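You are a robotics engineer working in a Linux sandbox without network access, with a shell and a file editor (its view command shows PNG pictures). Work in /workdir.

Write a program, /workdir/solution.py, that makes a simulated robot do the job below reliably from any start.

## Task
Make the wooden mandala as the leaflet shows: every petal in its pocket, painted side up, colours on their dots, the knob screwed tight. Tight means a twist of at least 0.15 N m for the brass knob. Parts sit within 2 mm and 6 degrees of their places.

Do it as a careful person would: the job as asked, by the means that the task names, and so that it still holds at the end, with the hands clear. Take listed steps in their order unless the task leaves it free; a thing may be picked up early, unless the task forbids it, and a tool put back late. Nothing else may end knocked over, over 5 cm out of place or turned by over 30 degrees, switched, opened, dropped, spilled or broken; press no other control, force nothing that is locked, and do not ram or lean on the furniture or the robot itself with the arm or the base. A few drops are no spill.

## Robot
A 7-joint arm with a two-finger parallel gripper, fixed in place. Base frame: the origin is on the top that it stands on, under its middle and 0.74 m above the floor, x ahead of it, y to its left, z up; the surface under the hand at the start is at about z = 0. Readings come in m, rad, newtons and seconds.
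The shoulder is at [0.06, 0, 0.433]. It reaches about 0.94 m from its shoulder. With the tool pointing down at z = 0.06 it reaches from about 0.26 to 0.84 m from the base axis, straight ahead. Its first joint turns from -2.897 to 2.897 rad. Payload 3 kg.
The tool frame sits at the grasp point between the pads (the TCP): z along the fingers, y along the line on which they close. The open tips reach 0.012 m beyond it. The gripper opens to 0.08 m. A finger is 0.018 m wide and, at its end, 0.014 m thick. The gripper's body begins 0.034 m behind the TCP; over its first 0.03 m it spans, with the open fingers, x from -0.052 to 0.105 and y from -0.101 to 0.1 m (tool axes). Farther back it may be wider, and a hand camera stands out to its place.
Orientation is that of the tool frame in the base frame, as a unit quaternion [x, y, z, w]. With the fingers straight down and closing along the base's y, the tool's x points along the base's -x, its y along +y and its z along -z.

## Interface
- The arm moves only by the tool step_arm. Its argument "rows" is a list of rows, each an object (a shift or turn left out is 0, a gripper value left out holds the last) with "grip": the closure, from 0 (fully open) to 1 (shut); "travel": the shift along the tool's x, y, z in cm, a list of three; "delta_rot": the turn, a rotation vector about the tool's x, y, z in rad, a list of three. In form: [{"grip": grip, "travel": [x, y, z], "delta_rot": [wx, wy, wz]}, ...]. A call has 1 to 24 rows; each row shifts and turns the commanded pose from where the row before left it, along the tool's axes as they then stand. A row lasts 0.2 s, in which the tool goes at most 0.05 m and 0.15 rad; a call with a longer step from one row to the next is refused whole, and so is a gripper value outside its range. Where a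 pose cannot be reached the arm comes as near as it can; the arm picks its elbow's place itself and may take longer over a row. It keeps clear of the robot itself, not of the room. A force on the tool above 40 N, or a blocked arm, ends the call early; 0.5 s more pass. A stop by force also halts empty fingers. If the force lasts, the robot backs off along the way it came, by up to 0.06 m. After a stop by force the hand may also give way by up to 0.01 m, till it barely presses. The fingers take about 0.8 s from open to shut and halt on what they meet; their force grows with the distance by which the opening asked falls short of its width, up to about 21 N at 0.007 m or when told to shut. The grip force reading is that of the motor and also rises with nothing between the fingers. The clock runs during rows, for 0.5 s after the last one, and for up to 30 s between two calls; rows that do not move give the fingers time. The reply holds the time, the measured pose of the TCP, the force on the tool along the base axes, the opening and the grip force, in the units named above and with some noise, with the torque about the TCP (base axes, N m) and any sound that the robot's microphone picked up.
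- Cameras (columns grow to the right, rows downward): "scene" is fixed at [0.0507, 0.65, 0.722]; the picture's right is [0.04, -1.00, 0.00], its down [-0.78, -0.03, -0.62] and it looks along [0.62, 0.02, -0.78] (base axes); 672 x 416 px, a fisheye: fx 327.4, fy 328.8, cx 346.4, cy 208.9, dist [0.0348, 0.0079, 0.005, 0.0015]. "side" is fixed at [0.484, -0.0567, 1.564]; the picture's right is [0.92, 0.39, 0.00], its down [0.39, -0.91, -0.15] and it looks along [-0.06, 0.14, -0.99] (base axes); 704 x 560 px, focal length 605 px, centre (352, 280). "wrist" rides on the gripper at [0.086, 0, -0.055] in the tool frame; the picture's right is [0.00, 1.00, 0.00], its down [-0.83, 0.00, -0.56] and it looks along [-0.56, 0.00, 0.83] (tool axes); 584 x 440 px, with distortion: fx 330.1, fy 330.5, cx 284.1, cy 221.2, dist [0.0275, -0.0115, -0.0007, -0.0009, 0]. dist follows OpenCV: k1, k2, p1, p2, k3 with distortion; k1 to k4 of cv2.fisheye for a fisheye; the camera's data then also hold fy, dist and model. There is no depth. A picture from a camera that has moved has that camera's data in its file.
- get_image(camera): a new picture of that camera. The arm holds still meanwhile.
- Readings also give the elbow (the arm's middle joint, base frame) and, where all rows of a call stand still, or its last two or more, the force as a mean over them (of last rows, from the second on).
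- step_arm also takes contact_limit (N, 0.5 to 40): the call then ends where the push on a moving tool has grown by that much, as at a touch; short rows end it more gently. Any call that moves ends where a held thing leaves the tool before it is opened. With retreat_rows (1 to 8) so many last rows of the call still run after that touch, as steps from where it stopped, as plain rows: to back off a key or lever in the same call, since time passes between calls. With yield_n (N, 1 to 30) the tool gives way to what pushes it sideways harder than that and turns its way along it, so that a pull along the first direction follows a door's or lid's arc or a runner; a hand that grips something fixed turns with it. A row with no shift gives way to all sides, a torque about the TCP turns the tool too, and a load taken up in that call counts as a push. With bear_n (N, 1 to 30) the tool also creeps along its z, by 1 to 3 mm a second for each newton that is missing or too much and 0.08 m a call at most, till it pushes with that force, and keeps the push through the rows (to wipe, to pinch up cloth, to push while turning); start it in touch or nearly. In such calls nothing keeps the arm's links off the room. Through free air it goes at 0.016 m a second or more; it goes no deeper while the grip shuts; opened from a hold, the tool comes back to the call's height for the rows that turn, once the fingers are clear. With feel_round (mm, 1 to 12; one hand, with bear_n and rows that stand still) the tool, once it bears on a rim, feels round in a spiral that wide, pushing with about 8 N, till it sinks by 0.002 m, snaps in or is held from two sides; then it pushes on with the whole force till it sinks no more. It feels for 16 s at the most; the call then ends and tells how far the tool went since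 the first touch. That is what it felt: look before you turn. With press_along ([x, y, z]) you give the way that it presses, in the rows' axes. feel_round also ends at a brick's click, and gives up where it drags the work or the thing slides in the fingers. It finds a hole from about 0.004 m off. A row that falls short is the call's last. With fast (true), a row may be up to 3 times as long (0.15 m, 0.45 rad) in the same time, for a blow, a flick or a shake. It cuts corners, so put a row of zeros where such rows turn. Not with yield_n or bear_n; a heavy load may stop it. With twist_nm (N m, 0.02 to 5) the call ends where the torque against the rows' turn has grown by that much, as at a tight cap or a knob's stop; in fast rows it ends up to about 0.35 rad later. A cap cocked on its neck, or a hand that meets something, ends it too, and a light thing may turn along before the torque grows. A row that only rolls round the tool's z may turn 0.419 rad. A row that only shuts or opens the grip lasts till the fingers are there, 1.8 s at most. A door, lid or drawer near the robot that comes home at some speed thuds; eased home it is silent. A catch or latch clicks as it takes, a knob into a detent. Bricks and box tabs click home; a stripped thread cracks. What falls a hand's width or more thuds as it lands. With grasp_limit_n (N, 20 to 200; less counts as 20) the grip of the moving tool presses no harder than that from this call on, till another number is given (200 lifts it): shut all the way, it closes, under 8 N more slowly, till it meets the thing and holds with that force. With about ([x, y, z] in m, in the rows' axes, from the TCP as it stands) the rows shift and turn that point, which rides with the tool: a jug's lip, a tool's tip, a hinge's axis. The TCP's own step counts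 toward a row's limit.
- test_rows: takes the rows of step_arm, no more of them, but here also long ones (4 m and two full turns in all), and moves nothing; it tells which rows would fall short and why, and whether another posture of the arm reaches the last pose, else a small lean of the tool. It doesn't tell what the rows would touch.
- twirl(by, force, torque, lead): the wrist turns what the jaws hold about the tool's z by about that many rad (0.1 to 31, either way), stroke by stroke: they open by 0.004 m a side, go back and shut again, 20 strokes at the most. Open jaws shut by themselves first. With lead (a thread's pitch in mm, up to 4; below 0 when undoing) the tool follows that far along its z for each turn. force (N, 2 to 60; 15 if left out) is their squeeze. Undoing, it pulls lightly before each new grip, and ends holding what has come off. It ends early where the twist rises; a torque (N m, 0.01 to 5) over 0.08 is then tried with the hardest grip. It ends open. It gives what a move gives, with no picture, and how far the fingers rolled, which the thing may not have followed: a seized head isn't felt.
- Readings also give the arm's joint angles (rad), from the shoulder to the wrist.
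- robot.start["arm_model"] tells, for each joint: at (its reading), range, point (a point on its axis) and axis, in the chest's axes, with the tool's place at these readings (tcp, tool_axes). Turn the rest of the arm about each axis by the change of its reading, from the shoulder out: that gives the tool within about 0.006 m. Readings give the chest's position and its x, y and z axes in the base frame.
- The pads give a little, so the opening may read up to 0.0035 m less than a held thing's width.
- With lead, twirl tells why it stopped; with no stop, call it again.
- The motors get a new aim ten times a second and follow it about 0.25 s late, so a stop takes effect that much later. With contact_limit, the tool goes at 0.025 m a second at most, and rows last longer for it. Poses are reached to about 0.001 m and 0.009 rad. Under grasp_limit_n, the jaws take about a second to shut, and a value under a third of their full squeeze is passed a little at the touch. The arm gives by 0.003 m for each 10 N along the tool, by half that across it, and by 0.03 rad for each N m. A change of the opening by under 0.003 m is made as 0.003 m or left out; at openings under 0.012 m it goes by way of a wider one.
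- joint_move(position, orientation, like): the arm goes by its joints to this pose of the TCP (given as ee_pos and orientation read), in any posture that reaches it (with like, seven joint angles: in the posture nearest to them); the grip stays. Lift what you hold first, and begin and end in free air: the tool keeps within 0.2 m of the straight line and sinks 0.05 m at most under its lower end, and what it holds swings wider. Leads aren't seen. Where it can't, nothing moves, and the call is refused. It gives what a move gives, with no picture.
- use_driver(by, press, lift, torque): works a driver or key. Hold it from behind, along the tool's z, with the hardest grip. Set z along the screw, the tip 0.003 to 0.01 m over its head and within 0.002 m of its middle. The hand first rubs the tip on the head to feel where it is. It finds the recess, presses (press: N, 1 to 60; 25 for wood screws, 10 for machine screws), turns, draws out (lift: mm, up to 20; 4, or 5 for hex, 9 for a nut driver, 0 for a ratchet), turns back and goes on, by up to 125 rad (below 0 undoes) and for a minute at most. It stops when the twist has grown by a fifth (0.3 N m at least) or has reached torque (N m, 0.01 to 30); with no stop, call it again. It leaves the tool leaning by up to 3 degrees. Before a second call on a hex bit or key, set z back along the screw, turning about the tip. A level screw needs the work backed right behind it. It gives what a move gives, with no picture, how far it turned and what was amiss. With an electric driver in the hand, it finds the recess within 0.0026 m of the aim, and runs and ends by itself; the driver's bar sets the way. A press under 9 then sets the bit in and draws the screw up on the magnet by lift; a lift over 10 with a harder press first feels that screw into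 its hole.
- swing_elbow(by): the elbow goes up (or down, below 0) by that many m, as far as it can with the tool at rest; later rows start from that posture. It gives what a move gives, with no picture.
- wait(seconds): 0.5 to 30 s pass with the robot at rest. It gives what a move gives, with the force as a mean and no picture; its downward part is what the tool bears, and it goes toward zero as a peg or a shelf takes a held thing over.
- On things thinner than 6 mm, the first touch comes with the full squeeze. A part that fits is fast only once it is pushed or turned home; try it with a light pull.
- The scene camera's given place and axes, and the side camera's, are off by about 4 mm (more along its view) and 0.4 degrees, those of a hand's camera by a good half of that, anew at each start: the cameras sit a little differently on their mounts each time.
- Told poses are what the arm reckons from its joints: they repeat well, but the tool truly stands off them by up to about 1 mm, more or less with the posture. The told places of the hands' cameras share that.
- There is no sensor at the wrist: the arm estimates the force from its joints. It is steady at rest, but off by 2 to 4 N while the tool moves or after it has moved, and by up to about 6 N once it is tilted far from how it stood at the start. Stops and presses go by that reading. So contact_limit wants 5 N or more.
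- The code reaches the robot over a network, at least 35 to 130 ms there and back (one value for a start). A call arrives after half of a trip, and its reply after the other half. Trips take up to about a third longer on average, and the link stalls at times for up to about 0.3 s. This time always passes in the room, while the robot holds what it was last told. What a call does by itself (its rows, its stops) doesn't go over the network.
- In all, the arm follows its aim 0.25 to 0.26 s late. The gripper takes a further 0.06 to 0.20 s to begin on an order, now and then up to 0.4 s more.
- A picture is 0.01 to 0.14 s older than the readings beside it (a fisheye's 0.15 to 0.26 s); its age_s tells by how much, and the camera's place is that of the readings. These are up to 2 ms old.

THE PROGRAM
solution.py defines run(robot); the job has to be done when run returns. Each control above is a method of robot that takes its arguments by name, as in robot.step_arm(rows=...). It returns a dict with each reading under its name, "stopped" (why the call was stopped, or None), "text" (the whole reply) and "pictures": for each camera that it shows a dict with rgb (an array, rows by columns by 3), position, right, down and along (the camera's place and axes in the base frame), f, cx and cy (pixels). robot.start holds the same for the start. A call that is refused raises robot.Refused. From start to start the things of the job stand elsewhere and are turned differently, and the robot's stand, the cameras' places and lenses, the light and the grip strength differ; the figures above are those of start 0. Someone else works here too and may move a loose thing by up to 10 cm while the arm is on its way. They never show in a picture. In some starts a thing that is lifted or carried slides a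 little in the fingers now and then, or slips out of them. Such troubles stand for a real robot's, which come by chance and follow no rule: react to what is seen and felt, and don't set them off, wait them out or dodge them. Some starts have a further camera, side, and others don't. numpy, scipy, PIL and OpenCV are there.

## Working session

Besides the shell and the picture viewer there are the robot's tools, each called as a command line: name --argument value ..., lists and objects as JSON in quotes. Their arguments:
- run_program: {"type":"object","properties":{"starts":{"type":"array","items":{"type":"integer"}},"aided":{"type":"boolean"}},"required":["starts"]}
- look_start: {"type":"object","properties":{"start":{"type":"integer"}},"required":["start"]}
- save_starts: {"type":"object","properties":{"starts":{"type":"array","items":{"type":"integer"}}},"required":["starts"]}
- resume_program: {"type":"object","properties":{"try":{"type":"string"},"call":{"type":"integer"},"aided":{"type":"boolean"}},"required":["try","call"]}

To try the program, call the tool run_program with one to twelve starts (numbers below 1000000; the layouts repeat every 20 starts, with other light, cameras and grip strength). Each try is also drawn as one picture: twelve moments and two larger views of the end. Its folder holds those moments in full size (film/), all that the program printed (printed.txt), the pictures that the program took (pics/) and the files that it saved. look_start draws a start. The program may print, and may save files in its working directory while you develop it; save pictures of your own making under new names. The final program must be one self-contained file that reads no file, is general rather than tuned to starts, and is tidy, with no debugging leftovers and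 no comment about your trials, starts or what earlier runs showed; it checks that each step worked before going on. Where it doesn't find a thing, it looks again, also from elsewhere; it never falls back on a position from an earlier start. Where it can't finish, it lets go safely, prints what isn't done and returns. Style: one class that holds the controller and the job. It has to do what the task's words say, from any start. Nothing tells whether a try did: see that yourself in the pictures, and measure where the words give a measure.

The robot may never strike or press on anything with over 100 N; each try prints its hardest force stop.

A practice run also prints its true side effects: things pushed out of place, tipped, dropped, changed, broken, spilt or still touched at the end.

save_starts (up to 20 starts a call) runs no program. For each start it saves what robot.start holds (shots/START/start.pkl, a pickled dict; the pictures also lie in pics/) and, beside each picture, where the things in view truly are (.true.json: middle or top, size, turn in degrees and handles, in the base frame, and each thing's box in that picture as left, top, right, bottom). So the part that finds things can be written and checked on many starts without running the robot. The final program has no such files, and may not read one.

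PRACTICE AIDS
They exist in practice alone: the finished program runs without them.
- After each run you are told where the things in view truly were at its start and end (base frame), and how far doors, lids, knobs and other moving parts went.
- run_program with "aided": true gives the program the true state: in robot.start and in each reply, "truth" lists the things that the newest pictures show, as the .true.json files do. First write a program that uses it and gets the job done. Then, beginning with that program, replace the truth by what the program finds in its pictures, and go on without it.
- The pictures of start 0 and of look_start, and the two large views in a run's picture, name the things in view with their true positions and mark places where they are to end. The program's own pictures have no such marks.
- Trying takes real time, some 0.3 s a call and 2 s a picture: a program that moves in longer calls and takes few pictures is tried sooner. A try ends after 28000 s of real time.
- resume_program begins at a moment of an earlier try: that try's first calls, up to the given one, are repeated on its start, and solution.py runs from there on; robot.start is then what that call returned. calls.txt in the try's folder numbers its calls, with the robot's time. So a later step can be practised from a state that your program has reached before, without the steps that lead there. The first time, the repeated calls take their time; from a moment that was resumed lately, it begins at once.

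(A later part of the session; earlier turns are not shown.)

```bash
cd /workdir; cat src/a_head.py src/b_things.py src/d_arm.py
```

```text
"""Builds the wooden mandala with a 7-joint arm, guided by the camera on its wrist.

Lengths are in metres and angles in radians, except for outlines, which are listed in
millimetres. A pose is a 4 x 4 matrix in the base frame. A part's frame lies in the middle
of its foot, with z up and x toward its tip.
"""
import heapq
from types import SimpleNamespace

import cv2
import numpy as np
from scipy.ndimage import gaussian_filter1d, maximum_filter
from scipy.optimize import linear_sum_assignment
from scipy.spatial import ConvexHull
from scipy.spatial.transform import Rotation

UP = np.array([0.0, 0.0, 1.0])


# ---------------------------------------------------------------- poses

def turn(axis, angle):
    """Rotation matrices about a coordinate axis (0, 1, 2) for one angle or an array of them."""
    angle = np.asarray(angle, float)
    i, j = (axis + 1) % 3, (axis + 2) % 3
    matrix = np.zeros(angle.shape + (3, 3))
    matrix[..., axis, axis] = 1
    matrix[..., i, i] = matrix[..., j, j] = np.cos(angle)
    matrix[..., j, i] = np.sin(angle)
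    matrix[..., i, j] = -np.sin(angle)
    return matrix


def pose_of(position=(0, 0, 0), rotation=np.eye(3)):
    pose = np.eye(4)
    pose[:3, :3], pose[:3, 3] = rotation, position
    return pose


def flat(x, y, z, yaw=0.0):
    return pose_of((x, y, z), turn(2, yaw))


def nudge(pose, step):
    """The pose shifted by step[:3] and turned by step[3:], both in its own axes."""
    return pose @ pose_of(step[:3], cv2.Rodrigues(np.array(step[3:], float))[0])


def offset(pose, other):
    """The step that nudges a pose onto another."""
    between = np.linalg.inv(pose) @ other
    return np.r_[between[:3, 3], Rotation.from_matrix(between[:3, :3]).as_rotvec()]


def shifted(pose, shift):
    return pose_of(pose[:3, 3] + shift, pose[:3, :3])


def carry(pose, points):
    return points @ pose[:3, :3].T + pose[:3, 3]


def yaw_of(pose):
    return np.arctan2(pose[1, 0], pose[0, 0])


def lean_of(pose):
    return np.arccos(np.clip(pose[2, 2], -1, 1))


def apart(pose, other):
    """Level distance between two poses."""
    return np.linalg.norm(pose[:2, 3] - other[:2, 3])


def wrap(angle):
    return (angle + np.pi) % (2 * np.pi) - np.pi


def pointing_down(yaw, tilt=0.0):
    """Tool axes with the camera behind the fingers as seen along yaw, and raised by tilt."""
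    return turn(2, yaw) @ turn(1, tilt) @ np.diag([-1.0, 1.0, -1.0])


# ---------------------------------------------------------------- the things of the job

def leaf(*half):
    """A counter-clockwise outline from its half on the +y side, listed from foot to tip."""
    half = np.array(half, float) / 1000
    return np.vstack([half * [1, -1], half[half[:, 1] > 0][::-1]])


def circle(x, y, diameter, corners=16):
    angles = np.arange(corners) * 2 * np.pi / corners
    return (np.c_[np.cos(angles), np.sin(angles)] * diameter / 2 / np.cos(np.pi / corners) + [x, y]) / 1000


def line(*points):
    return np.array(points, float) / 1000


def closed(outline):
    return np.vstack([outline, outline[:1]])


def around(outline, count):
    """Copies of an outline, turned evenly round the origin."""
    return [outline @ turn(2, 2 * np.pi * k / count)[:2, :2].T for k in range(count)]


def at_height(outline, z):
    return np.c_[outline, np.full(len(outline), z)]


def prism(outline, low, high):
    return np.vstack([at_height(outline, low), at_height(outline, high)])


def drawing(z, shade, marks, spacing, frame=np.eye(4)):
    """A flat print at height z. Each mark is (outline, shade): a patch of that shade, or a thin
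    dark line where the shade is None. It comes with points along all edges, their normals
    (toward the brighter side) and whether they lie on a line."""
    points, normals, on_line = [], [], []
    for outline, inside in marks:
        path = outline if inside is None else closed(outline)
        for a, b in zip(path[:-1], path[1:]):
            length = np.linalg.norm(b - a)
            count = max(1, round(length / spacing))
            outward = np.array([b[1] - a[1], a[0] - b[0], 0]) / length
            for k in range(count):
                points.append(np.r_[a + (b - a) * (k + 0.5) / count, z])
                normals.append(outward if inside is None or inside < 0.8 else -outward)
                on_line.append(inside is None)
    normals = np.array(normals) @ frame[:3, :3].T
    return SimpleNamespace(z=z, shade=shade, marks=marks, points=carry(frame, np.array(points)), normals=normals,
                           tangents=np.cross(normals, frame[:3, 2]), on_line=np.array(on_line))


POCKETS = 7
BOARD_RADIUS, BOARD_TOP, POCKET_FLOOR, HUB_TOP, STUD_TOP = 0.14, 0.023, 0.017, 0.036, 0.0565
OUTER_SEAT, INNER_SEAT, COLOUR_DOT = 0.1003, 0.0488, 0.0965
OUTER_POCKET = leaf((69.5, 9), (78.5, 17), (89.5, 21.5), (101.8, 20.6), (114.1, 14.7), (124.1, 7.8), (131.4, 1.7))
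INNER_POCKET = leaf((21.5, 5.2), (29.4, 9.7), (39.2, 12.3), (50.2, 11.8), (61.1, 8.5), (69.8, 4.6), (76.4, 1.1))
BOARD = drawing(BOARD_TOP, 0.55, (
    [(circle(0, 0, 279.8, 160), 1.0)]
    + [(pocket, 0.5) for pocket in around(OUTER_POCKET @ turn(2, np.pi / POCKETS)[:2, :2].T, POCKETS)]
    + [(pocket, 0.5) for pocket in around(INNER_POCKET, POCKETS)]
    + [(dot, 0.2) for x, size in ((94, 8.1), (107, 6.2), (118, 4.4), (127, 2.8))
       for dot in around(circle(x, 0, size, 8), POCKETS)]), 0.005)
HUB = prism(circle(0, 0, 26), BOARD_TOP, HUB_TOP)
STUD = prism(circle(0, 0, 8), HUB_TOP, STUD_TOP)

PETAL_OUTLINE = leaf((-30.2, 8.7), (-21.8, 16.1), (-11, 20.6), (1, 19.8), (13.2, 14), (23, 7.2), (30.2, 1.1))
PETAL_PRINT = drawing(0.016, 0.5, (
    [(closed(leaf((-28.46, 7.88), (-20.86, 14.56), (-10.63, 18.78), (0.49, 18.01), (12.34, 12.38), (21.47, 6.16),
                  (27.95, 0.71))), None),
     (closed(leaf((-26.48, 4.72), (-21.52, 8.82), (-15.1, 11.38), (-7.98, 10.82), (-1, 7.71), (4.5, 4.17),
                  (8.91, 0.92))), None),
     (line((-25, 0), (26, 0)), None)]
    + [(circle(x, side * y, 2.25, 6), 1.0) for x, y in ((13.47, 4.22), (18.03, 3.56)) for side in (1, -1)]), 0.002)

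DOTTED_OUTLINE = leaf((-26.6, 4.8), (-19.1, 8.9), (-9.7, 11.5), (1, 11), (11.5, 7.8), (20, 4.1), (26.6, 0.7))
DOTTED_PRINT = drawing(0.019, 0.2, (
    [(line((-24.85, 0), (-24.85, -3.75), (-18.46, -7.42), (-9.36, -9.84), (0.95, -9.39), (11.36, -6.14),
           (19.44, -2.57), (24.5, -0.5), (24.5, 0)), 1.0),
     (circle(-9.79, 4.71, 5.35, 10), 1.0), (circle(3.09, 4.36, 4.15, 10), 1.0)]
    + [(line((x, -1), end), None) for x, end in ((-20.09, (-16.3, -6.1)), (-12.72, (-7.78, -8.8)), (-5.26, (-0.41, -8.4)),
                                                 (2.34, (6.8, -6.2)), (10.2, (13.68, -3.4)))]), 0.0015)

DISC_OUTLINE = circle(0, 0, 58, 24)
DISC_PRINT = drawing(0.012, 1.0, (
    [(closed(circle(0, 0, 39.15, 42)), None), (circle(0, 0, 9.2), 0.5)]
    + [(dot, 0.2) for dot in around(circle(22.35, 0, 3.25, 6), 14)]
    + [(arc, None) for arc in around(np.roll(circle(22.35, 0, 9.5, 12), 3, axis=0)[:7], 14)]), 0.003)

KNOB_OUTLINE = circle(0, 0, 28, 24)
KNOB_BODY = np.vstack([at_height(circle(0, 0, diameter, 24), z) for diameter, z in
                       ((24, 0), (27.6, 0.001), (27.6, 0.0103), (20, 0.014), (8, 0.017))])


def kind(outline, height, art, repeats, holds, sink, body=None):
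    """What there is to know of a kind of part. Its print looks alike so many times in a turn (repeats).
    A hold is (heading in degrees, x in mm); sink is how far its foot has to stand out below the fingers."""
    return SimpleNamespace(outline=outline, height=height, art=art, repeats=repeats, holds=holds, sink=sink,
                           body=prism(outline, 0, height) if body is None else body,
                           centre=np.array([-0.003 * (repeats == 1), 0, height * (0.5 if body is None else 0.38)]))


PETAL = kind(PETAL_OUTLINE, 0.016, PETAL_PRINT, 1, [(0, -7), (24, -5), (-24, -5)], 0.0072)
DOTTED = kind(DOTTED_OUTLINE, 0.019, DOTTED_PRINT, 1, [(0, 1.5), (0, 4.5), (0, -2)], 0.0076)
DISC = kind(DISC_OUTLINE, 0.012, DISC_PRINT, 14, [(k * 180 / 7, 0) for k in range(7)], 0.0025)
KNOB = kind(KNOB_OUTLINE, 0.017, None, 8, [(k * 22.5, 0) for k in range(8)], 0.0018, KNOB_BODY)

# The hue of each paint as an angle in degrees, as hue_of() gives it.
HUES = {'green': 201, 'yellow': 275, 'orange': 305, 'red': 15, 'pink': 45, 'purple': 77, 'blue': 127}
KINDS = {**dict.fromkeys(HUES, PETAL), 'dotted': DOTTED, 'disc': DISC, 'knob': KNOB}
LEAFLET_STEPS = (('green', 'yellow', 'orange', 'red'), ('pink', 'purple', 'blue'), ('dotted',), ('disc',), ('knob',))

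# The leaflet's stand and the table, in a frame whose x points from the board to the leaflet.
SHEET_FOOT = drawing(0.003, 0.65, [(line((166, -211.5), (230, -211.5), (230, 211.5), (166, 211.5)), 1.0)], 0.01)
SHEET_FOOT_RIM = line((146, -240), (186, -240), (186, 240), (146, 240))
SHEET_EDGES = drawing(0.0, 0.65, [(line((0, -211.5), (299, -211.5), (299, 211.5), (0, 211.5)), 1.0)], 0.01,
                      pose_of((0.166, 0, 0.003), turn(1, -np.pi / 3)))
SHEET = np.array([(x, y, z) for y in (-0.214, 0.214) for x, z in ((0.162, 0), (0.316, 0.268), (0.365, 0.268), (0.365, 0))])
TABLE_BACK, TABLE_FRONT, TABLE_SIDE = 0.385, -0.4, 0.59
LOWEST_PERCH = 0.009    # nothing on the table is lower than this, so a part that seems to lie lower lies on the table

# ---------------------------------------------------------------- the arm and the room

SHOULDER = np.array([0.06, 0, 0.433])
UPPER_ARM, FOREARM, WRIST = np.array([[0.0825, 0, 0.316], [-0.0825, 0, 0.384], [-0.088, 0, 0.207]])
JOINT_LOW = np.array([-2.862, -1.728, -2.862, 0.105, -2.862, -0.576, -3.648])
JOINT_HIGH = np.array([2.862, 1.728, 2.862, 3.037, 2.862, 2.4, 2.077])
CAMERA_AT, CAMERA_TILT, WIDEST = np.array([0.086, 0, -0.055]), 0.597, 0.08
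TILTS = (-0.57, -0.45, -0.3, -0.15, 0.0, 0.15, 0.3, 0.45, 0.6, 0.72, 0.85)


def box(x, y, z):
    return np.array([(a, b, c) for a in x for b in y for c in z], float)


def skin(bodies, spacing):
    """Points over the surfaces of convex bodies, which are given by their corners."""
    shares = np.array([(i, j, 24 - i - j) for i in range(25) for j in range(25 - i)]) / 24
    points = np.vstack(bodies + [shares @ body[facet] for body in bodies for facet in ConvexHull(body).simplices])
    kept = np.unique(np.floor(points / spacing), axis=0, return_index=True)[1]
    return np.vstack(bodies + [points[kept]])


def solid(corners):
    """The planes that bound the convex hull of the corners."""
    return np.unique(ConvexHull(corners).equations.round(5), axis=0).astype(np.float32)


def distance(points, solids):
    """For each point, no more than its distance from the nearest solid; negative inside one."""
    cloud = points.reshape(-1, 3).T.astype(np.float32)
    nearest = np.full(cloud.shape[1], 1.0, np.float32)
    for planes in solids:
        nearest = np.minimum(nearest, (planes[:, :3] @ cloud + planes[:, 3:]).max(0))
    return nearest.reshape(points.shape[:-1])


HAND = skin([np.vstack([box((-0.021, 0.021), (-0.1, 0.1), [-0.034]), box((-0.026, 0.026), (-0.104, 0.104), [-0.05]),
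                        box((-0.033, 0.033), (-0.1, 0.1), [-0.112])]),
             box((-0.053, -0.03), (-0.019, 0.019), (-0.09, -0.044)),
             np.vstack([box([0.03], (-0.007, 0.007), (-0.098, -0.082)), box([0.08], (-0.007, 0.007), (-0.077, -0.062))]),
             np.array([(x, y, z) for y in (-0.015, 0.015)
                       for x, z in ((0.107, -0.068), (0.094, -0.046), (0.071, -0.062), (0.087, -0.084))])], 0.014)
PLATE = box((-0.2, 0.147), (-0.13, 0.22), (0.069, 0.1))
STAND = [PLATE, box((-0.21, -0.11), (0.12, 0.22), (-0.1, 1.5)), prism(circle(0, 0, 200, 12), 0, 0.07),
         np.vstack([at_height(leaf((-80, 80), (-60, 97), (75, 90), (96, 79), (121, 46), (135, 12)), 0.1),
                    box((-0.07, 0.05), (-0.078, 0.078), [0.19]), at_height(circle(60, 0, 120, 8), 0.24)]),
         np.vstack([at_height(circle(60, 0, 120, 12), 0.2), prism(circle(60, 0, 160, 12), 0.36, 0.52)])]
# The arm will not bring the hand into this column round its first joint.
GUARDED = np.vstack([prism(circle(60, 0, 190, 20), 0.1, 0.19), at_height(circle(60, 0, 150, 20), 0.24)])


def fingers(gap):
    """The corners of the two fingertips and the two shanks, in the tool frame."""
    tip = box((-0.009, 0.009), (0, 0.0145), (-0.008, 0.012))
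    shank = np.vstack([box((-0.01, 0.01), (0, 0.017), [-0.008]), box((-0.011, 0.011), (0.008, 0.03), [-0.04])])
    return [(corners + [0, gap / 2, 0]) * [1, side, 1] for corners in (tip, shank) for side in (1, -1)]


FINGER = skin(fingers(0)[::2], 0.005)


def finger_points(gap):
    return np.vstack([(FINGER + [0, gap / 2, 0]) * [1, side, 1] for side in (1, -1)])


def slab(top):
    return np.array([[0, 0, 1, -top]], np.float32)


def arm_frames(joints):
    """The rotations of the seven links, the elbow, the wrist and the tool point."""
    rotations = [turn(2, joints[..., 0])]
    for k in range(1, 7):
        rotations.append(rotations[-1] @ turn(1 if k % 2 else 2, joints[..., k]))
    elbow = SHOULDER + rotations[2] @ UPPER_ARM
    wrist = elbow + rotations[3] @ FOREARM
    return rotations, elbow, wrist, wrist + rotations[5] @ WRIST


def tool_at(joints):
    rotations, _, _, tool = arm_frames(joints)
    return pose_of(tool, rotations[6])


def postures(pose, count=160):
    """The postures that reach a pose of the tool, found for a range of angles of the last joint."""
    q7 = np.linspace(JOINT_LOW[6], JOINT_HIGH[6], count)
    link6 = pose[:3, :3] @ turn(2, -q7)
    reach = pose[:3, 3] - link6 @ WRIST - SHOULDER
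    cos, sin = UPPER_ARM @ FOREARM, -np.cross(UPPER_ARM, FOREARM)[1]
    bend = ((reach ** 2).sum(1) - UPPER_ARM @ UPPER_ARM - FOREARM @ FOREARM) / 2 / np.hypot(cos, sin)
    found = []
    with np.errstate(invalid='ignore'):
        q4 = np.arctan2(sin, cos) + np.arccos(bend)
        in_link4 = turn(1, -q4) @ UPPER_ARM + FOREARM
        in_link6 = np.einsum('nji,nj->ni', link6, reach)
        swing = np.arccos(in_link4[:, 2] / np.hypot(in_link6[:, 0], in_link6[:, 2]))
        for side in (1, -1):
            q6 = wrap(np.arctan2(-in_link6[:, 0], in_link6[:, 2]) + side * swing)
            link5 = link6 @ turn(1, -q6)
            in_link5 = np.einsum('nji,nj->ni', link5, reach)
            q5 = wrap(np.arctan2(in_link4[:, 1], in_link4[:, 0]) - np.arctan2(in_link5[:, 1], in_link5[:, 0]))
            link3 = link5 @ turn(2, -q5) @ turn(1, -q4)
            q1, q3 = np.arctan2(link3[:, 1, 2], link3[:, 0, 2]), np.arctan2(link3[:, 2, 1], -link3[:, 2, 0])
            q2 = np.arccos(np.clip(link3[:, 2, 2], -1, 1))
            found += [np.c_[q1, q2, q3, q4, q5, q6, q7], np.c_[wrap(q1 + np.pi), -q2, wrap(q3 + np.pi), q4, q5, q6, q7]]
        found = np.vstack(found)
        return found[((found > JOINT_LOW + 0.05) & (found < JOINT_HIGH - 0.05)).all(1) & (np.abs(found[:, 2]) < 1.9)]


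def link_room(joints, solids):
    """For each posture, the room between the links and the solids."""
    rotations, elbow, wrist, tool = arm_frames(joints)
    balls = ([(elbow, 3, (0, y, 0), 0.063) for y in (-0.05, 0.05)]
             + [(wrist, 4, at, radius) for at, radius in (
                 ((0, 0, -0.33), 0.063), ((0, 0, -0.26), 0.063), ((0, 0.03, -0.2), 0.06), ((0, 0.08, -0.13), 0.04),
                 ((0, 0.08, -0.07), 0.04), ((0, 0.065, 0), 0.06))]
             + [(wrist, 5, at, 0.056) for at in ((0, 0, 0), (-0.045, 0, 0), (-0.088, 0, -0.02), (-0.088, 0, 0.025))]
             + [(tool, 6, (0, 0, -0.135), 0.048)] + [(tool, 6, (-0.042, y, -0.13), 0.032) for y in (-0.042, 0.042)])
    centres = np.stack([origin + rotations[link] @ np.array(at, float) for origin, link, at, _ in balls], 1)
    return (distance(centres, solids) - [ball[3] for ball in balls]).min(1)


def awkwardness(joints):
    """A cost for postures with the elbow off to a side, the arm stretched or a joint near its stop."""
    to_stop = np.minimum(joints - JOINT_LOW, JOINT_HIGH - joints)
    return (0.5 * np.abs(joints[:, 2]) + 0.15 * np.abs(joints[:, 4]) + 5 * np.maximum(0, 0.3 - to_stop).sum(1)
            + 4 * np.maximum(0, 0.9 - joints[:, 3]))


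def tip_depth(tilt):
    """How far the fingertips reach below the tool point."""
    return 0.012 * np.cos(tilt) + 0.009 * abs(np.sin(tilt))


def tilt_cost(tilt):
    return abs(tilt) * (1.5 if tilt > 0 else 3)


def grips(part):
    """The ways to hold a part for seating it: (cost, the tool's pose in the part's frame, width)."""
    found = []
    for k, (heading, x) in enumerate(part.holds):
        across = turn(2, np.radians(heading))[:2, 1]
        reach = (part.outline - [x / 1000, 0]) @ across
        middle = [x / 1000, 0] + across * (reach.max() + reach.min()) / 2
        found += [(0.25 * (k > 0) * (part.repeats == 1) + tilt_cost(tilt),
                   pose_of((*middle, part.sink + tip_depth(tilt)), pointing_down(np.radians(heading) + flip, tilt)), np.ptp(reach))
                  for tilt in ([0.0] if part is KNOB else TILTS[3:]) for flip in (0, np.pi)]
    return found


def rough_grip(part, pose, heading, tilt, higher=0.0):
    """A hold across the middle of a part, however it lies: (the tool's pose in the part's frame, width)."""
    body, middle, axes = carry(pose, part.body), carry(pose, part.centre), pointing_down(heading, tilt)
    reach = (body - middle) @ axes[:, 1]
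    middle += axes[:, 1] * (reach.max() + reach.min()) / 2
    middle[2] = max(middle[2], body[:, 2].min() + 0.0025 + tip_depth(tilt)) + higher
    return np.linalg.inv(pose) @ pose_of(middle, axes), np.ptp(reach)


def rough_grips(part, pose):
    """Holds at all headings, also square to the stand, which only serve to move a part about; listed as by grips()."""
    headings = np.radians(np.arange(180))
    widths = np.ptp(carry(pose, part.body) @ turn(2, headings)[:, :, 1].T, axis=0)
    least = widths.argmin()
    skew = np.abs(np.sin(2 * (headings - headings[least]))) * (np.ptp(widths) > 0.005)
    return [(0.7 * min(1, 100 * (widths[k] - widths[least])) + skew[k] + tilt_cost(tilt) + 150 * higher,
             *rough_grip(part, pose, headings[k] + flip, tilt, higher))
            for k in {0, 90, *(least + np.arange(0, 180, 15)) % 180} if widths[k] < WIDEST - 0.013
            for flip in (0, np.pi) for tilt in TILTS for higher in (0.0, 0.005)]


def touches(part, pose, way):
    """Ways to set the shut fingertips on top of a part, near the edge that leads along way; listed as by grips()."""
    body = carry(pose, part.body)
    top = body[body[:, 2] > body[:, 2].max() - 0.001]
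    middle = carry(pose, part.centre) * [1, 1, 0] + top[:, 2].max() * UP
    lead = top[(top @ way).argmax()] - middle
    return [(tilt_cost(tilt) + share, np.linalg.inv(pose) @ pose_of(middle + share * lead, pointing_down(heading, tilt))
             @ pose_of((0.009 * np.sign(tilt), 0, -0.012)), 0.0)
            for heading in np.arange(12) * np.pi / 6 for tilt in (-0.57, -0.3, 0, 0.45, 0.72, 0.9, 1.0, 1.1) for share in (0.3, 0.75)]


def grounded(part, pose, grip, level):
    """A held part's pose at the height where it, or else the fingertips, come down on the table."""
    tips = carry(pose @ grip, np.vstack(fingers(0.04)[:2]))[:, 2].min() - 0.002
    return shifted(pose, (level - min(carry(pose, part.body)[:, 2].min(), tips)) * UP)


def at_rest(part, pose, level):
    """A roughly measured pose, set on the table if the part is that low, and square if it is nearly so."""
    if carry(pose, part.body)[:, 2].min() > level + LOWEST_PERCH:
        return pose
    quarters = lean_of(pose) / (np.pi / 2)
    if abs(quarters - round(quarters)) < 0.13:
        axis = turn(2, np.arctan2(pose[1, 2], pose[0, 2]))[:, 1]
        axes = cv2.Rodrigues(axis * (round(quarters) - quarters) * np.pi / 2)[0] @ pose[:3, :3]
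        pose = pose_of(carry(pose, part.centre) - axes @ part.centre, axes)
    return shifted(pose, (level - carry(pose, part.body)[:, 2].min()) * UP)


def rolls(part, pose, level):
    """The ways to roll a tumbled part a quarter turn toward lying face up, by tilting the tool from one side
    to the other: (cost, grip, width, the part's pose after the roll)."""
    away = np.arctan2(-pose[1, 2], -pose[0, 2])
    if lean_of(pose) < 2.3:
        headings = [away]
    elif part.repeats == 1:
        headings = yaw_of(pose) + np.array([-0.5, 0.5]) * np.pi
    else:
        headings = away + np.arange(0, 2, 0.25 if lean_of(pose) > 3 else 1) * np.pi
    found = []
    for heading in headings:
        for low, high in ((-0.57, 1.05), (-0.57, 0.96), (-0.57, 0.87), (-0.5, 0.8)):
            for yaw, first, last in ((heading, low, high), (heading + np.pi, high, low)):
                grip, width = rough_grip(part, pose, yaw, first)
                after = pose_of((pose @ grip)[:3, 3], pointing_down(yaw, last)) @ np.linalg.inv(grip)
                found.append((5 * (np.pi / 2 - high + low), grip, width, grounded(part, after, grip, level)))
    return sorted(found, key=lambda way: way[0])


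def sweep_is_clear(start, end, shape, solids, lean=np.pi):
    """Whether the joints can go straight from one posture to another. shape holds the points that ride
    on the tool; lean limits how far the tool's vertical may swing on the way."""
    joints = np.linspace(start, end, 4 + int(np.abs(end - start).sum() / 0.06))
    rotations, _, _, tool = arm_frames(joints)
    straight = np.linspace(tool[0], tool[-1], len(tool))
    if (np.linalg.norm(tool - straight, axis=1).max() > 0.15 or tool[:, 2].min() < straight[:, 2].min() - 0.03
            or tool[:, 2].max() > straight[:, 2].max() + 0.06 or (rotations[6][:, 2] @ rotations[6][0, 2]).min() < np.cos(lean)):
        return False
    allowed = np.minimum(0.006, 0.3 * np.minimum(*(np.linalg.norm(tool - tool[k], axis=1) for k in (0, -1))))
    links = link_room(joints, solids)
    if (links < allowed + min(0, links[0], links[-1]) - 1e-3).any():
        return False
    hand = distance(shape @ rotations[6].transpose(0, 2, 1) + tool[:, None], solids).min(1)
    return (hand > allowed + min(0, hand[0], hand[-1]) - 1e-3).all()


def can_follow(joints, goal, solids):
    """Whether the arm can take the tool straight on from a posture to a pose, smoothly and clear of the solids."""
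    start = tool_at(joints)
    for share in np.linspace(0, 1, 9)[1:]:
        options = postures(nudge(start, share * offset(start, goal)))
        steps = np.linalg.norm(options - joints, axis=1)
        if not len(steps) or steps.min() > 0.5:
            return False
        joints = options[steps.argmin()]
        if link_room(joints[None], solids)[0] < 0.018:
            return False
    return True


def route(start, goal, shape, solids, laden, rng):
    """Postures that lead clear of the solids from start to goal; or None.

    A laden hand keeps its load level and as low as it can, so that it does not fall far."""
    lean = 0.14 if laden else np.pi
    if sweep_is_clear(start, goal, shape, solids, lean):
        return [goal]
    ends = [tool_at(start), tool_at(goal)]
    stops, tested = [start, goal], {}

    def add_stop(pose, like):
        options = postures(pose, 80) if distance(carry(pose, shape), solids).min() > 0.008 else []
        options = options[link_room(options, solids) > 0.01] if len(options) else options
        if len(options):
            stops.append(options[np.linalg.norm(options - like, axis=1).argmin()])

    for joints, end in zip((start, goal), ends):
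        outward = (end[:3, 3] - SHOULDER) * [1, 1, 0]
        for far in (0.05, 0.12):
            add_stop(shifted(end, far * (outward / np.linalg.norm(outward) + 0.15 * UP)), joints)
    rounds = [(0.05, 0.03, 50), (0.1, 0.04, 150), (0.12, 0.12, 100)] if laden else [(0.03, 0.3, 30), (0.12, 0.4, 60)]
    for scatter, headroom, count in rounds + [(0.25, 0.4, 150)]:
        for share in np.clip(rng.uniform(-0.15, 1.15, count), 0, 1):
            between = start + share * (goal - start)
            pose = tool_at(between)
            vertical = (1 - share) * ends[0][2, :3] + share * ends[1][2, :3]
            levelling = Rotation.align_vectors([UP], [pose[:3, :3] @ vertical])[0].as_matrix()
            height = (1 - share) * ends[0][2, 3] + share * ends[1][2, 3] + rng.uniform(0, headroom)
            add_stop(pose_of(np.r_[pose[:2, 3] + rng.normal(0, scatter, 2), height],
                             turn(2, rng.normal(0, 4 * scatter)) @ levelling @ pose[:3, :3]), between)
        joints = np.array(stops)
        toll = 0.5 + 15 * laden * np.maximum(0, arm_frames(joints)[3][:, 2] - max(end[2, 3] for end in ends))
        cost = np.linalg.norm(joints[:, None] - joints, axis=2)
        queue, before = [(0.0, 0.0, 0, 0)], {}
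        while queue:
            _, spent, here, last = heapq.heappop(queue)
            if here in before:
                continue
            if (last, here) not in tested:
                tested[last, here] = here == 0 or sweep_is_clear(joints[last], joints[here], shape, solids, lean)
            if not tested[last, here]:
                continue
            before[here] = last
            if here == 1:
                path = [1]
                while before[path[0]]:
                    path.insert(0, before[path[0]])
                return list(joints[path])
            for onward in {1, *np.argsort(cost[here])[:24]} - set(before):
                total = spent + cost[here, onward] + toll[onward]
                heapq.heappush(queue, (total + cost[onward, 1], total, onward, here))
    return None
```

```bash
cd /workdir; sed -n 1,450p src/e_job.py
```

```text
# ---------------------------------------------------------------- the job

LIFT = 0.052                    # how far above its place the tool waits, and carries a part
KNOB_PITCH = 1.25               # mm a turn
KNOB_TORQUE = 0.17              # N m: what the knob has to bear before it gets its last short stroke
KNOB_CLEAR = 0.04               # the opening at which the fingers pass round the knob
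TUMBLED = 0.3                   # a part that leans more than this has to be set right first
TOUCH = 6                       # N: the push that counts as a touch
RESTING = (0.003, 0.003, 0.001, 0.01, 0.01, 0.1)    # how well a part's pose is known where it lies flat
ASKEW = (0.005, 0.005, 0.006, 0.3, 0.3, 0.2)        # and where it may not


def loose_part(name, pose, exact=False):
    """A part that is not in its seat. exact: it was measured, not just spotted; misses: the looks that did not
    make it out; failed: the poses of the tool that did not take it."""
    return SimpleNamespace(name=name, pose=pose, exact=exact, misses=0, failed=[])


class Mandala:
    """Finds the board and the parts, and puts them together in the leaflet's order."""

    def __init__(self, robot):
        self.robot = robot
        self.reading = robot.start
        self.aim = self.tool
        self.rng = np.random.default_rng(0)
        self.mount = np.zeros(6)    # correction to the told pose of the wrist camera
        self.level = 0.0            # height of the table top
        self.board = None
        self.table = None           # frame on the table, with x from the board toward the leaflet
        self.walls = self.stand = [solid(corners) for corners in STAND + [GUARDED]]
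        self.seats = []             # places on the board: name, pose in the board's frame, filled
        self.loose = []             # the parts that lie about
        self.held = None            # the part in the fingers: name, pose in the tool frame, gap
        self.facing = UP            # where the print of the part last laid on the table faced

    # ------------------------------------------------------------ moving

    @property
    def tool(self):
        return pose_of(self.reading['ee_pos'], Rotation.from_quat(self.reading['orientation']).as_matrix())

    @property
    def joints(self):
        return np.array(self.reading['joint angles'])

    @property
    def gap(self):
        return self.reading['finger_gap']

    def command(self, control, **arguments):
        """Runs a control of the robot. True if it ran to its end."""
        try:
            self.reading = getattr(self.robot, control)(**arguments)
        except self.robot.Refused:
            return False
        if self.reading['stopped']:
            self.aim = self.tool
        return not self.reading['stopped']

    def glide(self, goal, stride=0.02, **options):
        """Moves the tool in a straight line. True if it got there."""
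        shift, spin = goal[:3, 3] - self.aim[:3, 3], offset(self.aim, goal)[3:]
        count = int(np.clip(max(np.linalg.norm(shift) / stride, np.linalg.norm(spin) / 0.1) + 1, 1, 24))
        rows = [{'travel': (100 * shift @ nudge(self.aim, np.r_[0, 0, 0, spin * k / count])[:3, :3] / count).tolist(),
                 'delta_rot': (spin / count).tolist()} for k in range(count)]
        if not self.command('step_arm', rows=rows, **options):
            return False
        self.aim = goal
        return np.linalg.norm(self.tool[:3, 3] - goal[:3, 3]) < 0.005

    def feel_to(self, goal, stride=0.004):
        """Moves slowly, and gives up at a touch that comes twice. True if it got there."""
        for _ in range(2):
            holding = self.still_holds()
            if self.glide(goal, stride, contact_limit=TOUCH):
                return True
            if holding and not self.still_holds():
                break
        return False

    def rise(self, height):
        return self.glide(shifted(self.aim, height * UP))

    def back_out(self, waiting, drop):
        """Returns to the pose from which the tool came in, going straight up by drop first."""
        if apart(self.aim, waiting) > 0.005:
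            self.rise(drop)
        return self.glide(waiting)

    def close_in(self, goal):
        """Comes the last millimetres down to a pose, making up on the way for what the joints lag behind."""
        heights = (0.005, 0.002, 0.0008, 0.0004, 0.0)
        if not self.feel_to(shifted(goal, heights[0] * UP)):
            return False
        for here, onward in zip(heights, heights[1:]):
            error = offset(self.tool, shifted(goal, here * UP))
            if here < 0.001 and np.linalg.norm((goal[:3, :3] @ error[:3])[:2]) < 0.00025:
                break
            if not self.glide(shifted(nudge(self.aim, 0.7 * error), (onward - here) * UP)):
                return False
        return True

    def set_gap(self, gap):
        if abs(gap - self.gap) > 0.002:
            self.command('step_arm', rows=[{'grip': float(np.clip(1 - gap / WIDEST, 0, 1))}])

    def swing_to(self, joints, splits=2):
        """Takes the joints straight to a posture; in shorter moves, and at last in rows, if the robot refuses."""
        pose, before = tool_at(joints), self.reading
        if self.command('joint_move', position=pose[:3, 3].tolist(), like=joints.tolist(),
                        orientation=Rotation.from_matrix(pose[:3, :3]).as_quat().tolist()):
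            self.aim = pose
            return True
        if self.reading is not before:
            return False
        if splits:
            return self.swing_to((self.joints + joints) / 2, splits - 1) and self.swing_to(joints, splits - 1)
        return all(self.glide(tool_at(between)) for between in np.linspace(self.joints, joints, 4)[1:])

    def travel(self, goal):
        """Takes the arm to a posture, round everything that is known. True if it got there."""
        shape = np.vstack([HAND, *fingers(self.gap)] + ([carry(self.held.pose, KINDS[self.held.name].body)] if self.held else []))
        for _ in range(3):
            path = route(self.joints, goal, shape, self.walls + self.clutter(), bool(self.held), self.rng)
            if path is None:
                return False
            for joints in path:
                if not self.swing_to(joints):
                    if self.reading['stopped']:
                        return False
                    self.feel_to(shifted(self.aim, 0.02 * UP))
                    break
                if np.abs(self.joints - joints).max() > 0.25 and joints is not path[-1]:
                    break
            else:
                return True
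        return False

    def take_stance(self, stance):
        """Goes to the handiest of the postures that stances() found."""
        cost = stance.cost + 0.15 * np.linalg.norm(stance.joints - self.joints, axis=1)
        return self.travel(stance.joints[cost.argmin()])

    # ------------------------------------------------------------ what stands in the way

    def clutter(self):
        """Solids that enclose all the low things, for ways through the air."""
        if self.table is None:
            return [slab(0.3)]
        hub = 0.075 if any(seat.filled for seat in self.seats if seat.name == 'knob') else 0.06
        return [slab(self.level + 0.024), solid(carry(self.board, prism(circle(0, 0, 300, 8), -0.1, 0.04))),
                solid(carry(self.board, prism(circle(0, 0, 50, 6), 0, hub)))]

    def on_board(self, but=None):
        """The corners of all that stands up from the board."""
        return [carry(self.board, HUB), carry(self.board, STUD)] + [
            carry(self.board @ seat.pose, KINDS[seat.name].body) for seat in self.seats if seat.filled and seat is not but]

    def things_near(self, pose, but=None):
        """The true shapes of the low things round a pose."""
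        bodies = [carry(item.pose, KINDS[item.name].body if item.exact else prism(circle(0, 0, 40, 8), 0, 0.019))
                  for item in self.loose if item is not but and (item.exact or apart(item.pose, self.board) > BOARD_RADIUS)]
        bodies = [body for body in bodies + self.on_board() if np.linalg.norm(body.mean(0) - pose[:3, 3]) < 0.2]
        bodies.append(carry(self.board, prism(circle(0, 0, 280, 24), 0, BOARD_TOP)))
        return [slab(self.level + 0.001)] + [solid(body) for body in bodies]

    def stances(self, pose, grip, part, gap, things, drop):
        """How the tool can come to a part's pose: along rise, and straight down by drop at the last.

        Gives rise, the postures to start from and their costs; or None."""
        tool = pose @ grip
        back = -tool[:3, 2] * [1, 1, 0]
        height = max(LIFT - drop, 0.012)
        for toll, rise in ((0, height * UP), (0.2, height * (0.8 * UP + 1.2 * back)), (0.4, height * (0.55 * UP + 2 * back))):
            shifts = np.array([0 * UP] + [drop * UP + share * rise for share in (0, 0.25, 0.5, 0.75, 1)])[:, None]
            hand, tips, load = (points + shifts for points in
                                (carry(tool, HAND), carry(tool, finger_points(gap)), carry(pose, part.body)))
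            if distance(tips[0], things).min() < 0.0002 or distance(hand[0], self.walls).min() < 0.003:
                return None
            room = min(distance(np.hstack([hand, tips, load]), self.walls).min(), distance(hand, things).min())
            if room > 0.003 and distance(np.hstack([tips, load])[2:], things).min() > 0.0002:
                break
            if np.linalg.norm(back) < 0.1:
                return None
        else:
            return None
        low, high = (joints[link_room(joints, self.walls + self.clutter()) > 0.004] if len(joints) else joints
                     for joints in (postures(tool), postures(shifted(tool, drop * UP + rise))))
        if not len(low) or not len(high):
            return None
        change = np.linalg.norm(high[:, None] - low, axis=2)
        cost = awkwardness(low)[change.argmin(1)] + awkwardness(high) + change.min(1) + 80 * max(0, 0.015 - room)
        good = change.min(1) < 0.8
        return SimpleNamespace(rise=drop * UP + rise, joints=high[good], cost=toll + cost[good] / 2) if good.any() else None

    def choose_grip(self, item, ways, places, enough=0.0):
        """The best of the ways to take a part and put it down at one of the places, given as (cost, pose, seat); or None."""
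        best, part, things = None, KINDS[item.name], self.things_near(item.pose, item)
        there = [self.things_near(pose, item) for _, pose, _ in places]
        for cost, grip, width in sorted(ways, key=lambda way: way[0]):
            if best and cost + min(place[0] for place in places) > best.cost - 0.3 - enough:
                break
            cost += 2 * sum(np.linalg.norm(offset(item.pose @ grip, failed) * [30, 30, 30, 1, 1, 1]) < 0.35
                            for failed in item.failed)
            for opening in (width + 0.013, width + 0.005):
                start = self.stances(item.pose, grip, part, opening, things, 0.003)
                if start:
                    break
                cost += 0.4
            else:
                continue
            start.cost += 0.05 * np.linalg.norm(start.joints - self.joints, axis=1)
            for (extra, pose, seat), obstacles in zip(places, there):
                if best and cost + extra + start.cost.min() > best.cost:
                    continue
                end = self.stances(pose, grip, part, width + 0.007, obstacles, self.entry(seat) + 0.002)
                if end is None:
                    continue
                total = (cost + extra + start.cost[:, None] + end.cost
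                         + 0.15 * np.linalg.norm(start.joints[:, None] - end.joints, axis=2))
                if best is None or total.min() < best.cost:
                    first, last = np.unravel_index(total.argmin(), total.shape)
                    best = SimpleNamespace(cost=total.min(), grip=grip, width=width, opening=opening, pose=pose, seat=seat,
                                           start=start.joints[first], rise=start.rise, end=end.joints[last], fall=end.rise)
        return best

    @staticmethod
    def entry(seat):
        """How far above its seat a part first meets the pocket's rim or the stud."""
        return 0.0 if seat is None else (STUD_TOP if seat.name in ('disc', 'knob') else BOARD_TOP) - seat.pose[2, 3]

    # ------------------------------------------------------------ looking

    def look(self):
        picture = self.robot.get_image(camera='wrist')['pictures']['wrist']
        return covered(make_view(picture, self.mount), [carry(self.tool, corners) for corners in fingers(self.gap)],
                       4 if self.board is not None else 12)

    def behind_things(self, view):
        """The view without what the stand, the leaflet and a held part hide of the table."""
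        bodies = STAND + ([] if self.table is None else [carry(self.table, SHEET)])
        if self.held:
            bodies.append(carry(self.tool @ self.held.pose, KINDS[self.held.name].body))
        return covered(view, bodies)

    def look_at(self, point, reach, slant=0.3, headings=None, vary=0.0):
        """Takes a picture of a point from about reach away, slant off the vertical if it can; or None."""
        solids, options = self.walls + self.clutter(), []
        shape = np.vstack([HAND, *fingers(WIDEST)])
        for heading in np.arange(12) * np.pi / 6 if headings is None else headings:
            for lean in (-0.3, 0.0, 0.3, 0.6, 0.85):
                axes = pointing_down(heading, CAMERA_TILT - lean)
                eye = point - reach * (turn(2, heading) @ [np.sin(lean), 0, -np.cos(lean)])
                tool = pose_of(eye - axes @ CAMERA_AT, axes)
                sight = np.linspace(eye, point + 0.02 * UP, 20)
                if distance(carry(tool, shape), solids).min() < 0.015:
                    continue
                joints = postures(tool, 80)
                joints = joints[link_room(joints, solids) > 0.015] if len(joints) else joints
                if len(joints):
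                    cost = 0.5 * awkwardness(joints) + 0.2 * np.linalg.norm(joints - self.joints, axis=1)
                    blocked = 150 * max(0, 0.025 - distance(sight, self.walls).min())
                    options.append((cost.min() + 1.5 * abs(lean - slant) + blocked + vary * self.rng.uniform(),
                                    joints[cost.argmin()]))
        if not self.still_holds():
            self.set_gap(WIDEST)
        for _, joints in sorted(options, key=lambda option: option[0])[:4]:
            if self.travel(joints):
                return self.look()
        return None

    def search_board(self, view, near, reach):
        """The board's pose, up to a seventh of a turn, if it shows within reach of the pose near."""
        yaws = (np.arange(12) / 12 - 0.5) * 2 * np.pi / POCKETS
        _, pose = search(view, bluish, BOARD, circle(0, 0, 296, 32), near, reach, 0.003, yaws, 5)
        share, pose = refine(view, bluish(view.rgb), BOARD, pose, (0.01, 0.01, 0.003, 0.003, 0.003, 0.1), (8, 4, 2))
        return pose if share > 0.45 and shown(view, carry(pose, BOARD.points)).sum() > 100 else None

    def track_board(self, view):
        """Measures the board anew, since it may have been pushed. True if the picture shows it."""
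        view = covered(self.behind_things(view), self.on_board())
        guess = flat(*self.board[:2, 3], self.level, yaw_of(self.board))
        share, pose = refine(view, bluish(view.rgb), BOARD, guess, (0.005, 0.005, 0.0006, 0.001, 0.001, 0.05), (10, 4, 2))
        if share < 0.7:
            return False
        self.board = pose
        return True

    def pocket_hues(self, view, board):
        """The hues of the dots in the outer pockets, or of the petals on them."""
        patch = at_height(np.vstack([circle(1000 * COLOUR_DOT, 0, size, 8) for size in (4, 9)]), 0.02)
        return hue_of(np.array([np.median(sample(view.rgb, project(view, carry(board @ flat(0, 0, 0, angle), patch))), axis=0)
                                for angle in (2 * np.arange(POCKETS) + 1) * np.pi / POCKETS]))[0]

    def regain_board(self):
        """Finds the board again after it was moved, and tells by its colours how it is turned."""
        paints = [list(HUES).index(seat.name) for seat in self.seats[:POCKETS]]
        for attempt in range(5):
            view = self.look_at(self.board[:3, 3], 0.3 + 0.04 * attempt, 0.0, vary=attempt)
            pose = None if view is None else self.search_board(self.behind_things(view), self.board, 0.15)
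            if pose is not None:
                gaps = hue_gaps(self.pocket_hues(view, pose))
                shift = min(range(POCKETS), key=lambda k: np.minimum(np.roll(gaps, -k, 0)[range(POCKETS), paints], 40).sum())
                self.board = pose @ flat(0, 0, 0, 2 * np.pi * shift / POCKETS)
                if self.track_board(view):
                    return view
        raise RuntimeError('I have lost sight of the board')

    def find_board(self):
        """Looks round for the board, from high up."""
        for heading in (0, -0.7, 0.7, -1.2, 1.2):
            ahead = turn(2, heading) @ [1, 0, 0]
            tool = pose_of(SHOULDER * [1, 0, 0] + (0.32 if abs(heading) < 1 else 0.22) * ahead + 0.5 * UP, pointing_down(heading, 0.3))
            joints = postures(tool)
            if self.travel(joints[awkwardness(joints).argmin()]):
                view = self.look()
                pose = self.search_board(self.behind_things(view), flat(*(0.4 * ahead[:2]), self.level), 0.45)
                if pose is not None:
                    return view, flat(*pose[:2, 3], self.level, yaw_of(pose))
        raise RuntimeError('I cannot find the board')

    def find_leaflet(self, view):
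        """Finds the leaflet's stand, and with it the bounds of the table. Gives the picture that shows it."""
        for attempt in range(6):
            if view is not None:
                view = self.behind_things(view)
                score, pose = search(view, blueness, SHEET_FOOT, SHEET_FOOT_RIM, flat(*self.board[:2, 3], self.level),
                                     0.12, 0.004, np.arange(144) * np.pi / 72, 5)
                ends = carry(pose, np.array([[0.166, -0.225, 0], [0.166, 0.225, 0]]))
                if score > 0.55 and shown(view, ends).sum() >= (2 if attempt < 2 else 1):
                    self.measure_leaflet(view, pose)
                    return view
            view = self.look_at(self.board[:3, 3], 0.52, 0.0, vary=attempt)
        raise RuntimeError('I cannot find the leaflet')

    def measure_leaflet(self, view, guess):
        """Fits the leaflet's edges to a picture, and fences off the leaflet and the room beyond the table."""
        view.camera = nudge(view.told, self.mount)
        share, pose = refine(view, blueness(view.rgb), SHEET_EDGES, guess, (0.005, 0.005, 1e-5, 1e-5, 1e-5, 0.02), (7, 4, 2))
        self.table = pose if share > 0.4 else guess
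        fences = [(self.table[:3, :3] @ way, far) for way, far in
                  (((1, 0, 0), TABLE_BACK), ((0, 1, 0), TABLE_SIDE), ((0, -1, 0), TABLE_SIDE))]
        self.walls = self.stand + [solid(carry(self.table, SHEET))] + [
            np.array([np.r_[-way, way @ self.table[:3, 3] + far]], np.float32) for way, far in fences]

    def calibrate(self):
        """Measures the board and the true seat of the camera together, from pictures all round the board."""
        bearing = np.arctan2(self.board[1, 3], self.board[0, 3] - SHOULDER[0])
        shots = []
        for side, reach, slant in ((0, 0.3, 0.0), (-1.5, 0.24, 0.6), (0, 0.22, 0.85), (1.5, 0.24, 0.6), (3.1, 0.24, 0.3),
                                   (0.8, 0.3, 0.6), (-0.8, 0.3, 0.3)):
            view = self.look_at(self.board[:3, 3] + 0.02 * UP, reach, slant, bearing + side + np.array([0, -0.35, 0.35]))
            if view is None:
                continue
            clear = covered(self.behind_things(view), self.on_board(), 8)
            pose = self.search_board(clear, self.board, 0.12)
            if pose is not None:
                if apart(pose, self.board) > 0.015:
                    shots = []
                if not shots:
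                    self.board = flat(*pose[:2, 3], self.level, yaw_of(pose))
                shots.append((view, find_edges(clear, bluish(view.rgb), BOARD, pose, 2), self.pocket_hues(view, pose)))
            if len(shots) == 5:
                break
        if len(shots) < 3:
            raise RuntimeError('I cannot see the board from enough sides')

        def errors(step):
            return np.concatenate([edge_errors(view, edges, nudge(self.board, step[:6]), step[-1],
                                               nudge(nudge(view.told, step[6:12]), step[12 + 6 * k:18 + 6 * k]))
                                   for k, (view, edges, _) in enumerate(shots)])
        spread = np.r_[0.02, 0.02, 0.0007, 1e-5, 1e-5, 0.1, [0.004] * 3, [0.006] * 3, ([3e-4] * 3 + [6e-4] * 3) * len(shots), 0.4]
        step = solve(errors, solve(errors, np.zeros(len(spread)), spread, 4), spread, 0.4)
        self.board, self.mount = nudge(self.board, step[:6]), step[6:12]
        self.level = self.board[2, 3]
        _, paints = linear_sum_assignment(np.median([hue_gaps(hues) for _, _, hues in shots], axis=0))
        places = ([(list(HUES)[paint], 2 * k + 1, OUTER_SEAT, POCKET_FLOOR) for k, paint in enumerate(paints)]
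                  + [('dotted', 2 * k, INNER_SEAT, POCKET_FLOOR) for k in range(POCKETS)]
                  + [('disc', 0.5, 0, HUB_TOP), ('knob', 0, 0, HUB_TOP + DISC.height)])
        self.seats = [SimpleNamespace(name=name, pose=flat(0, 0, 0, k * np.pi / POCKETS) @ flat(radius, 0, z), filled=False)
                      for name, k, radius, z in places]

    def add_loose(self, name, pose):
        """Notes that a part is to be looked for on the table under a pose."""
        self.loose.append(loose_part(name, flat(*pose[:2, 3], self.level)))
        return self.loose[-1]

    def note_parts(self, view, board_too=False, wanted=None):
        """Brings the list of loose parts up to date with what a picture shows."""
        view = self.behind_things(view)
        bare = covered(view, self.on_board()[2:] if board_too else [carry(self.board, prism(circle(0, 0, 284, 24), 0, 0.036))])
        dots = [carry(self.board @ seat.pose, np.array([COLOUR_DOT - OUTER_SEAT, 0, 0])) for seat in self.seats
                if seat.name == 'yellow' and not seat.filled]
        spots = [(name, flat(*place[:2], self.level)) for name, place in spot_parts(bare, self.table, wanted)
                 if (name != 'knob' or all(np.linalg.norm(place - dot) > 0.02 for dot in dots))
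                 and (name != 'dotted' or distance(place + 0.075 * UP, self.stand[:1]) > 0)]
        seen = []
        for name, pose in spots:
            if any(other.exact and other.name != name and apart(other.pose, pose) < 0.015 for other in seen):
                continue
            item = min((item for item in self.loose if item.name == name and apart(item.pose, pose) < 0.035
                        and not any(item is other for other in seen)), key=lambda item: apart(item.pose, pose), default=None)
            item = item or self.add_loose(name, pose)
            seen.append(item)
            if np.linalg.norm(pose[:3, 3] - view.camera[:3, 3]) < 0.3:
                exact = self.measure(view, name, pose)
                if exact is not None:
                    item.pose, item.exact = exact, True
                elif not item.exact or apart(item.pose, pose) > 0.015 + 0.015 * (lean_of(item.pose) > TUMBLED):
                    item.pose, item.exact = pose, False
        ring = at_height(circle(0, 0, 50, 8), 0.01)
        self.loose = [item for item in self.loose if any(item is other for other in seen) or not (
            shown(bare, item.pose[:3, 3] + ring).all() and apart(item.pose, view.camera) < 1.2 * view.camera[2, 3])]

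    def measure(self, view, name, spot):
        """The pose of a part that shows at a spot of the table, lying flat there, on the board or askew; or None."""
        eye = view.camera[:3, 3]
        raised = [(BOARD_TOP, ASKEW), (0.01, ASKEW), (0.035, ASKEW)] * bool(apart(spot, self.board) < BOARD_RADIUS + 0.04)
        for height, spread in [(0, RESTING)] + raised + [(0.006, ASKEW)]:
            place = eye + (spot[:3, 3] + 0.01 * UP - eye) * (1 - height / (eye[2] - self.level - 0.01))
            pose = measure_part(view, name, flat(*place[:2], self.level + height), 0.02, spread)
            if pose is not None and pose[2, 3] > self.level - 0.003:
                return self.settled(view, name, pose)
        return None

    def settled(self, view, name, pose):
        """A measured pose, made more exact by knowing that the part lies flat, if it seems to."""
        if lean_of(pose) > 0.04:
            return pose
        height = pose[2, 3] - self.level
        if height > LOWEST_PERCH:
            return flat(*pose[:3, 3], yaw_of(pose))
        ray = pose[:3, 3] + KINDS[name].height * UP - view.camera[:3, 3]
        guess = flat(*(pose[:3, 3] - ray * height / ray[2]), yaw_of(pose))
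        return fit_part(view, name, guess, (0.002, 0.002, 1e-4, 1e-5, 1e-5, 0.03), (3, 2))[1]

    def survey(self, wanted=None):
        """Looks over the table: all of it, or more closely till a part of the wanted name shows."""
        spots = [(-0.15, 0.3), (0.17, 0.36), (0.17, -0.36), (-0.15, -0.3), (-0.25, 0)]
        if wanted:
            spots = [(0, 0)] + spots + [(x, y) for y in (-0.45, -0.25, 0.25, 0.45) for x in (-0.28, 0, 0.28)]
        for x, y in spots:
            point = carry(self.table, np.array([x, y, 0]))
            if distance(point, [solid(box((-0.2, 0.16), (-0.15, 0.24), (-1, 1)))]) < 0:
                point[:2] += 0.12 * point[:2] / np.linalg.norm(point[:2])
            view = self.look_at(point, 0.34 if wanted else 0.42, vary=1.0 if wanted else 0.0)
            if view is not None:
                self.note_parts(view, bool(wanted), wanted)
```

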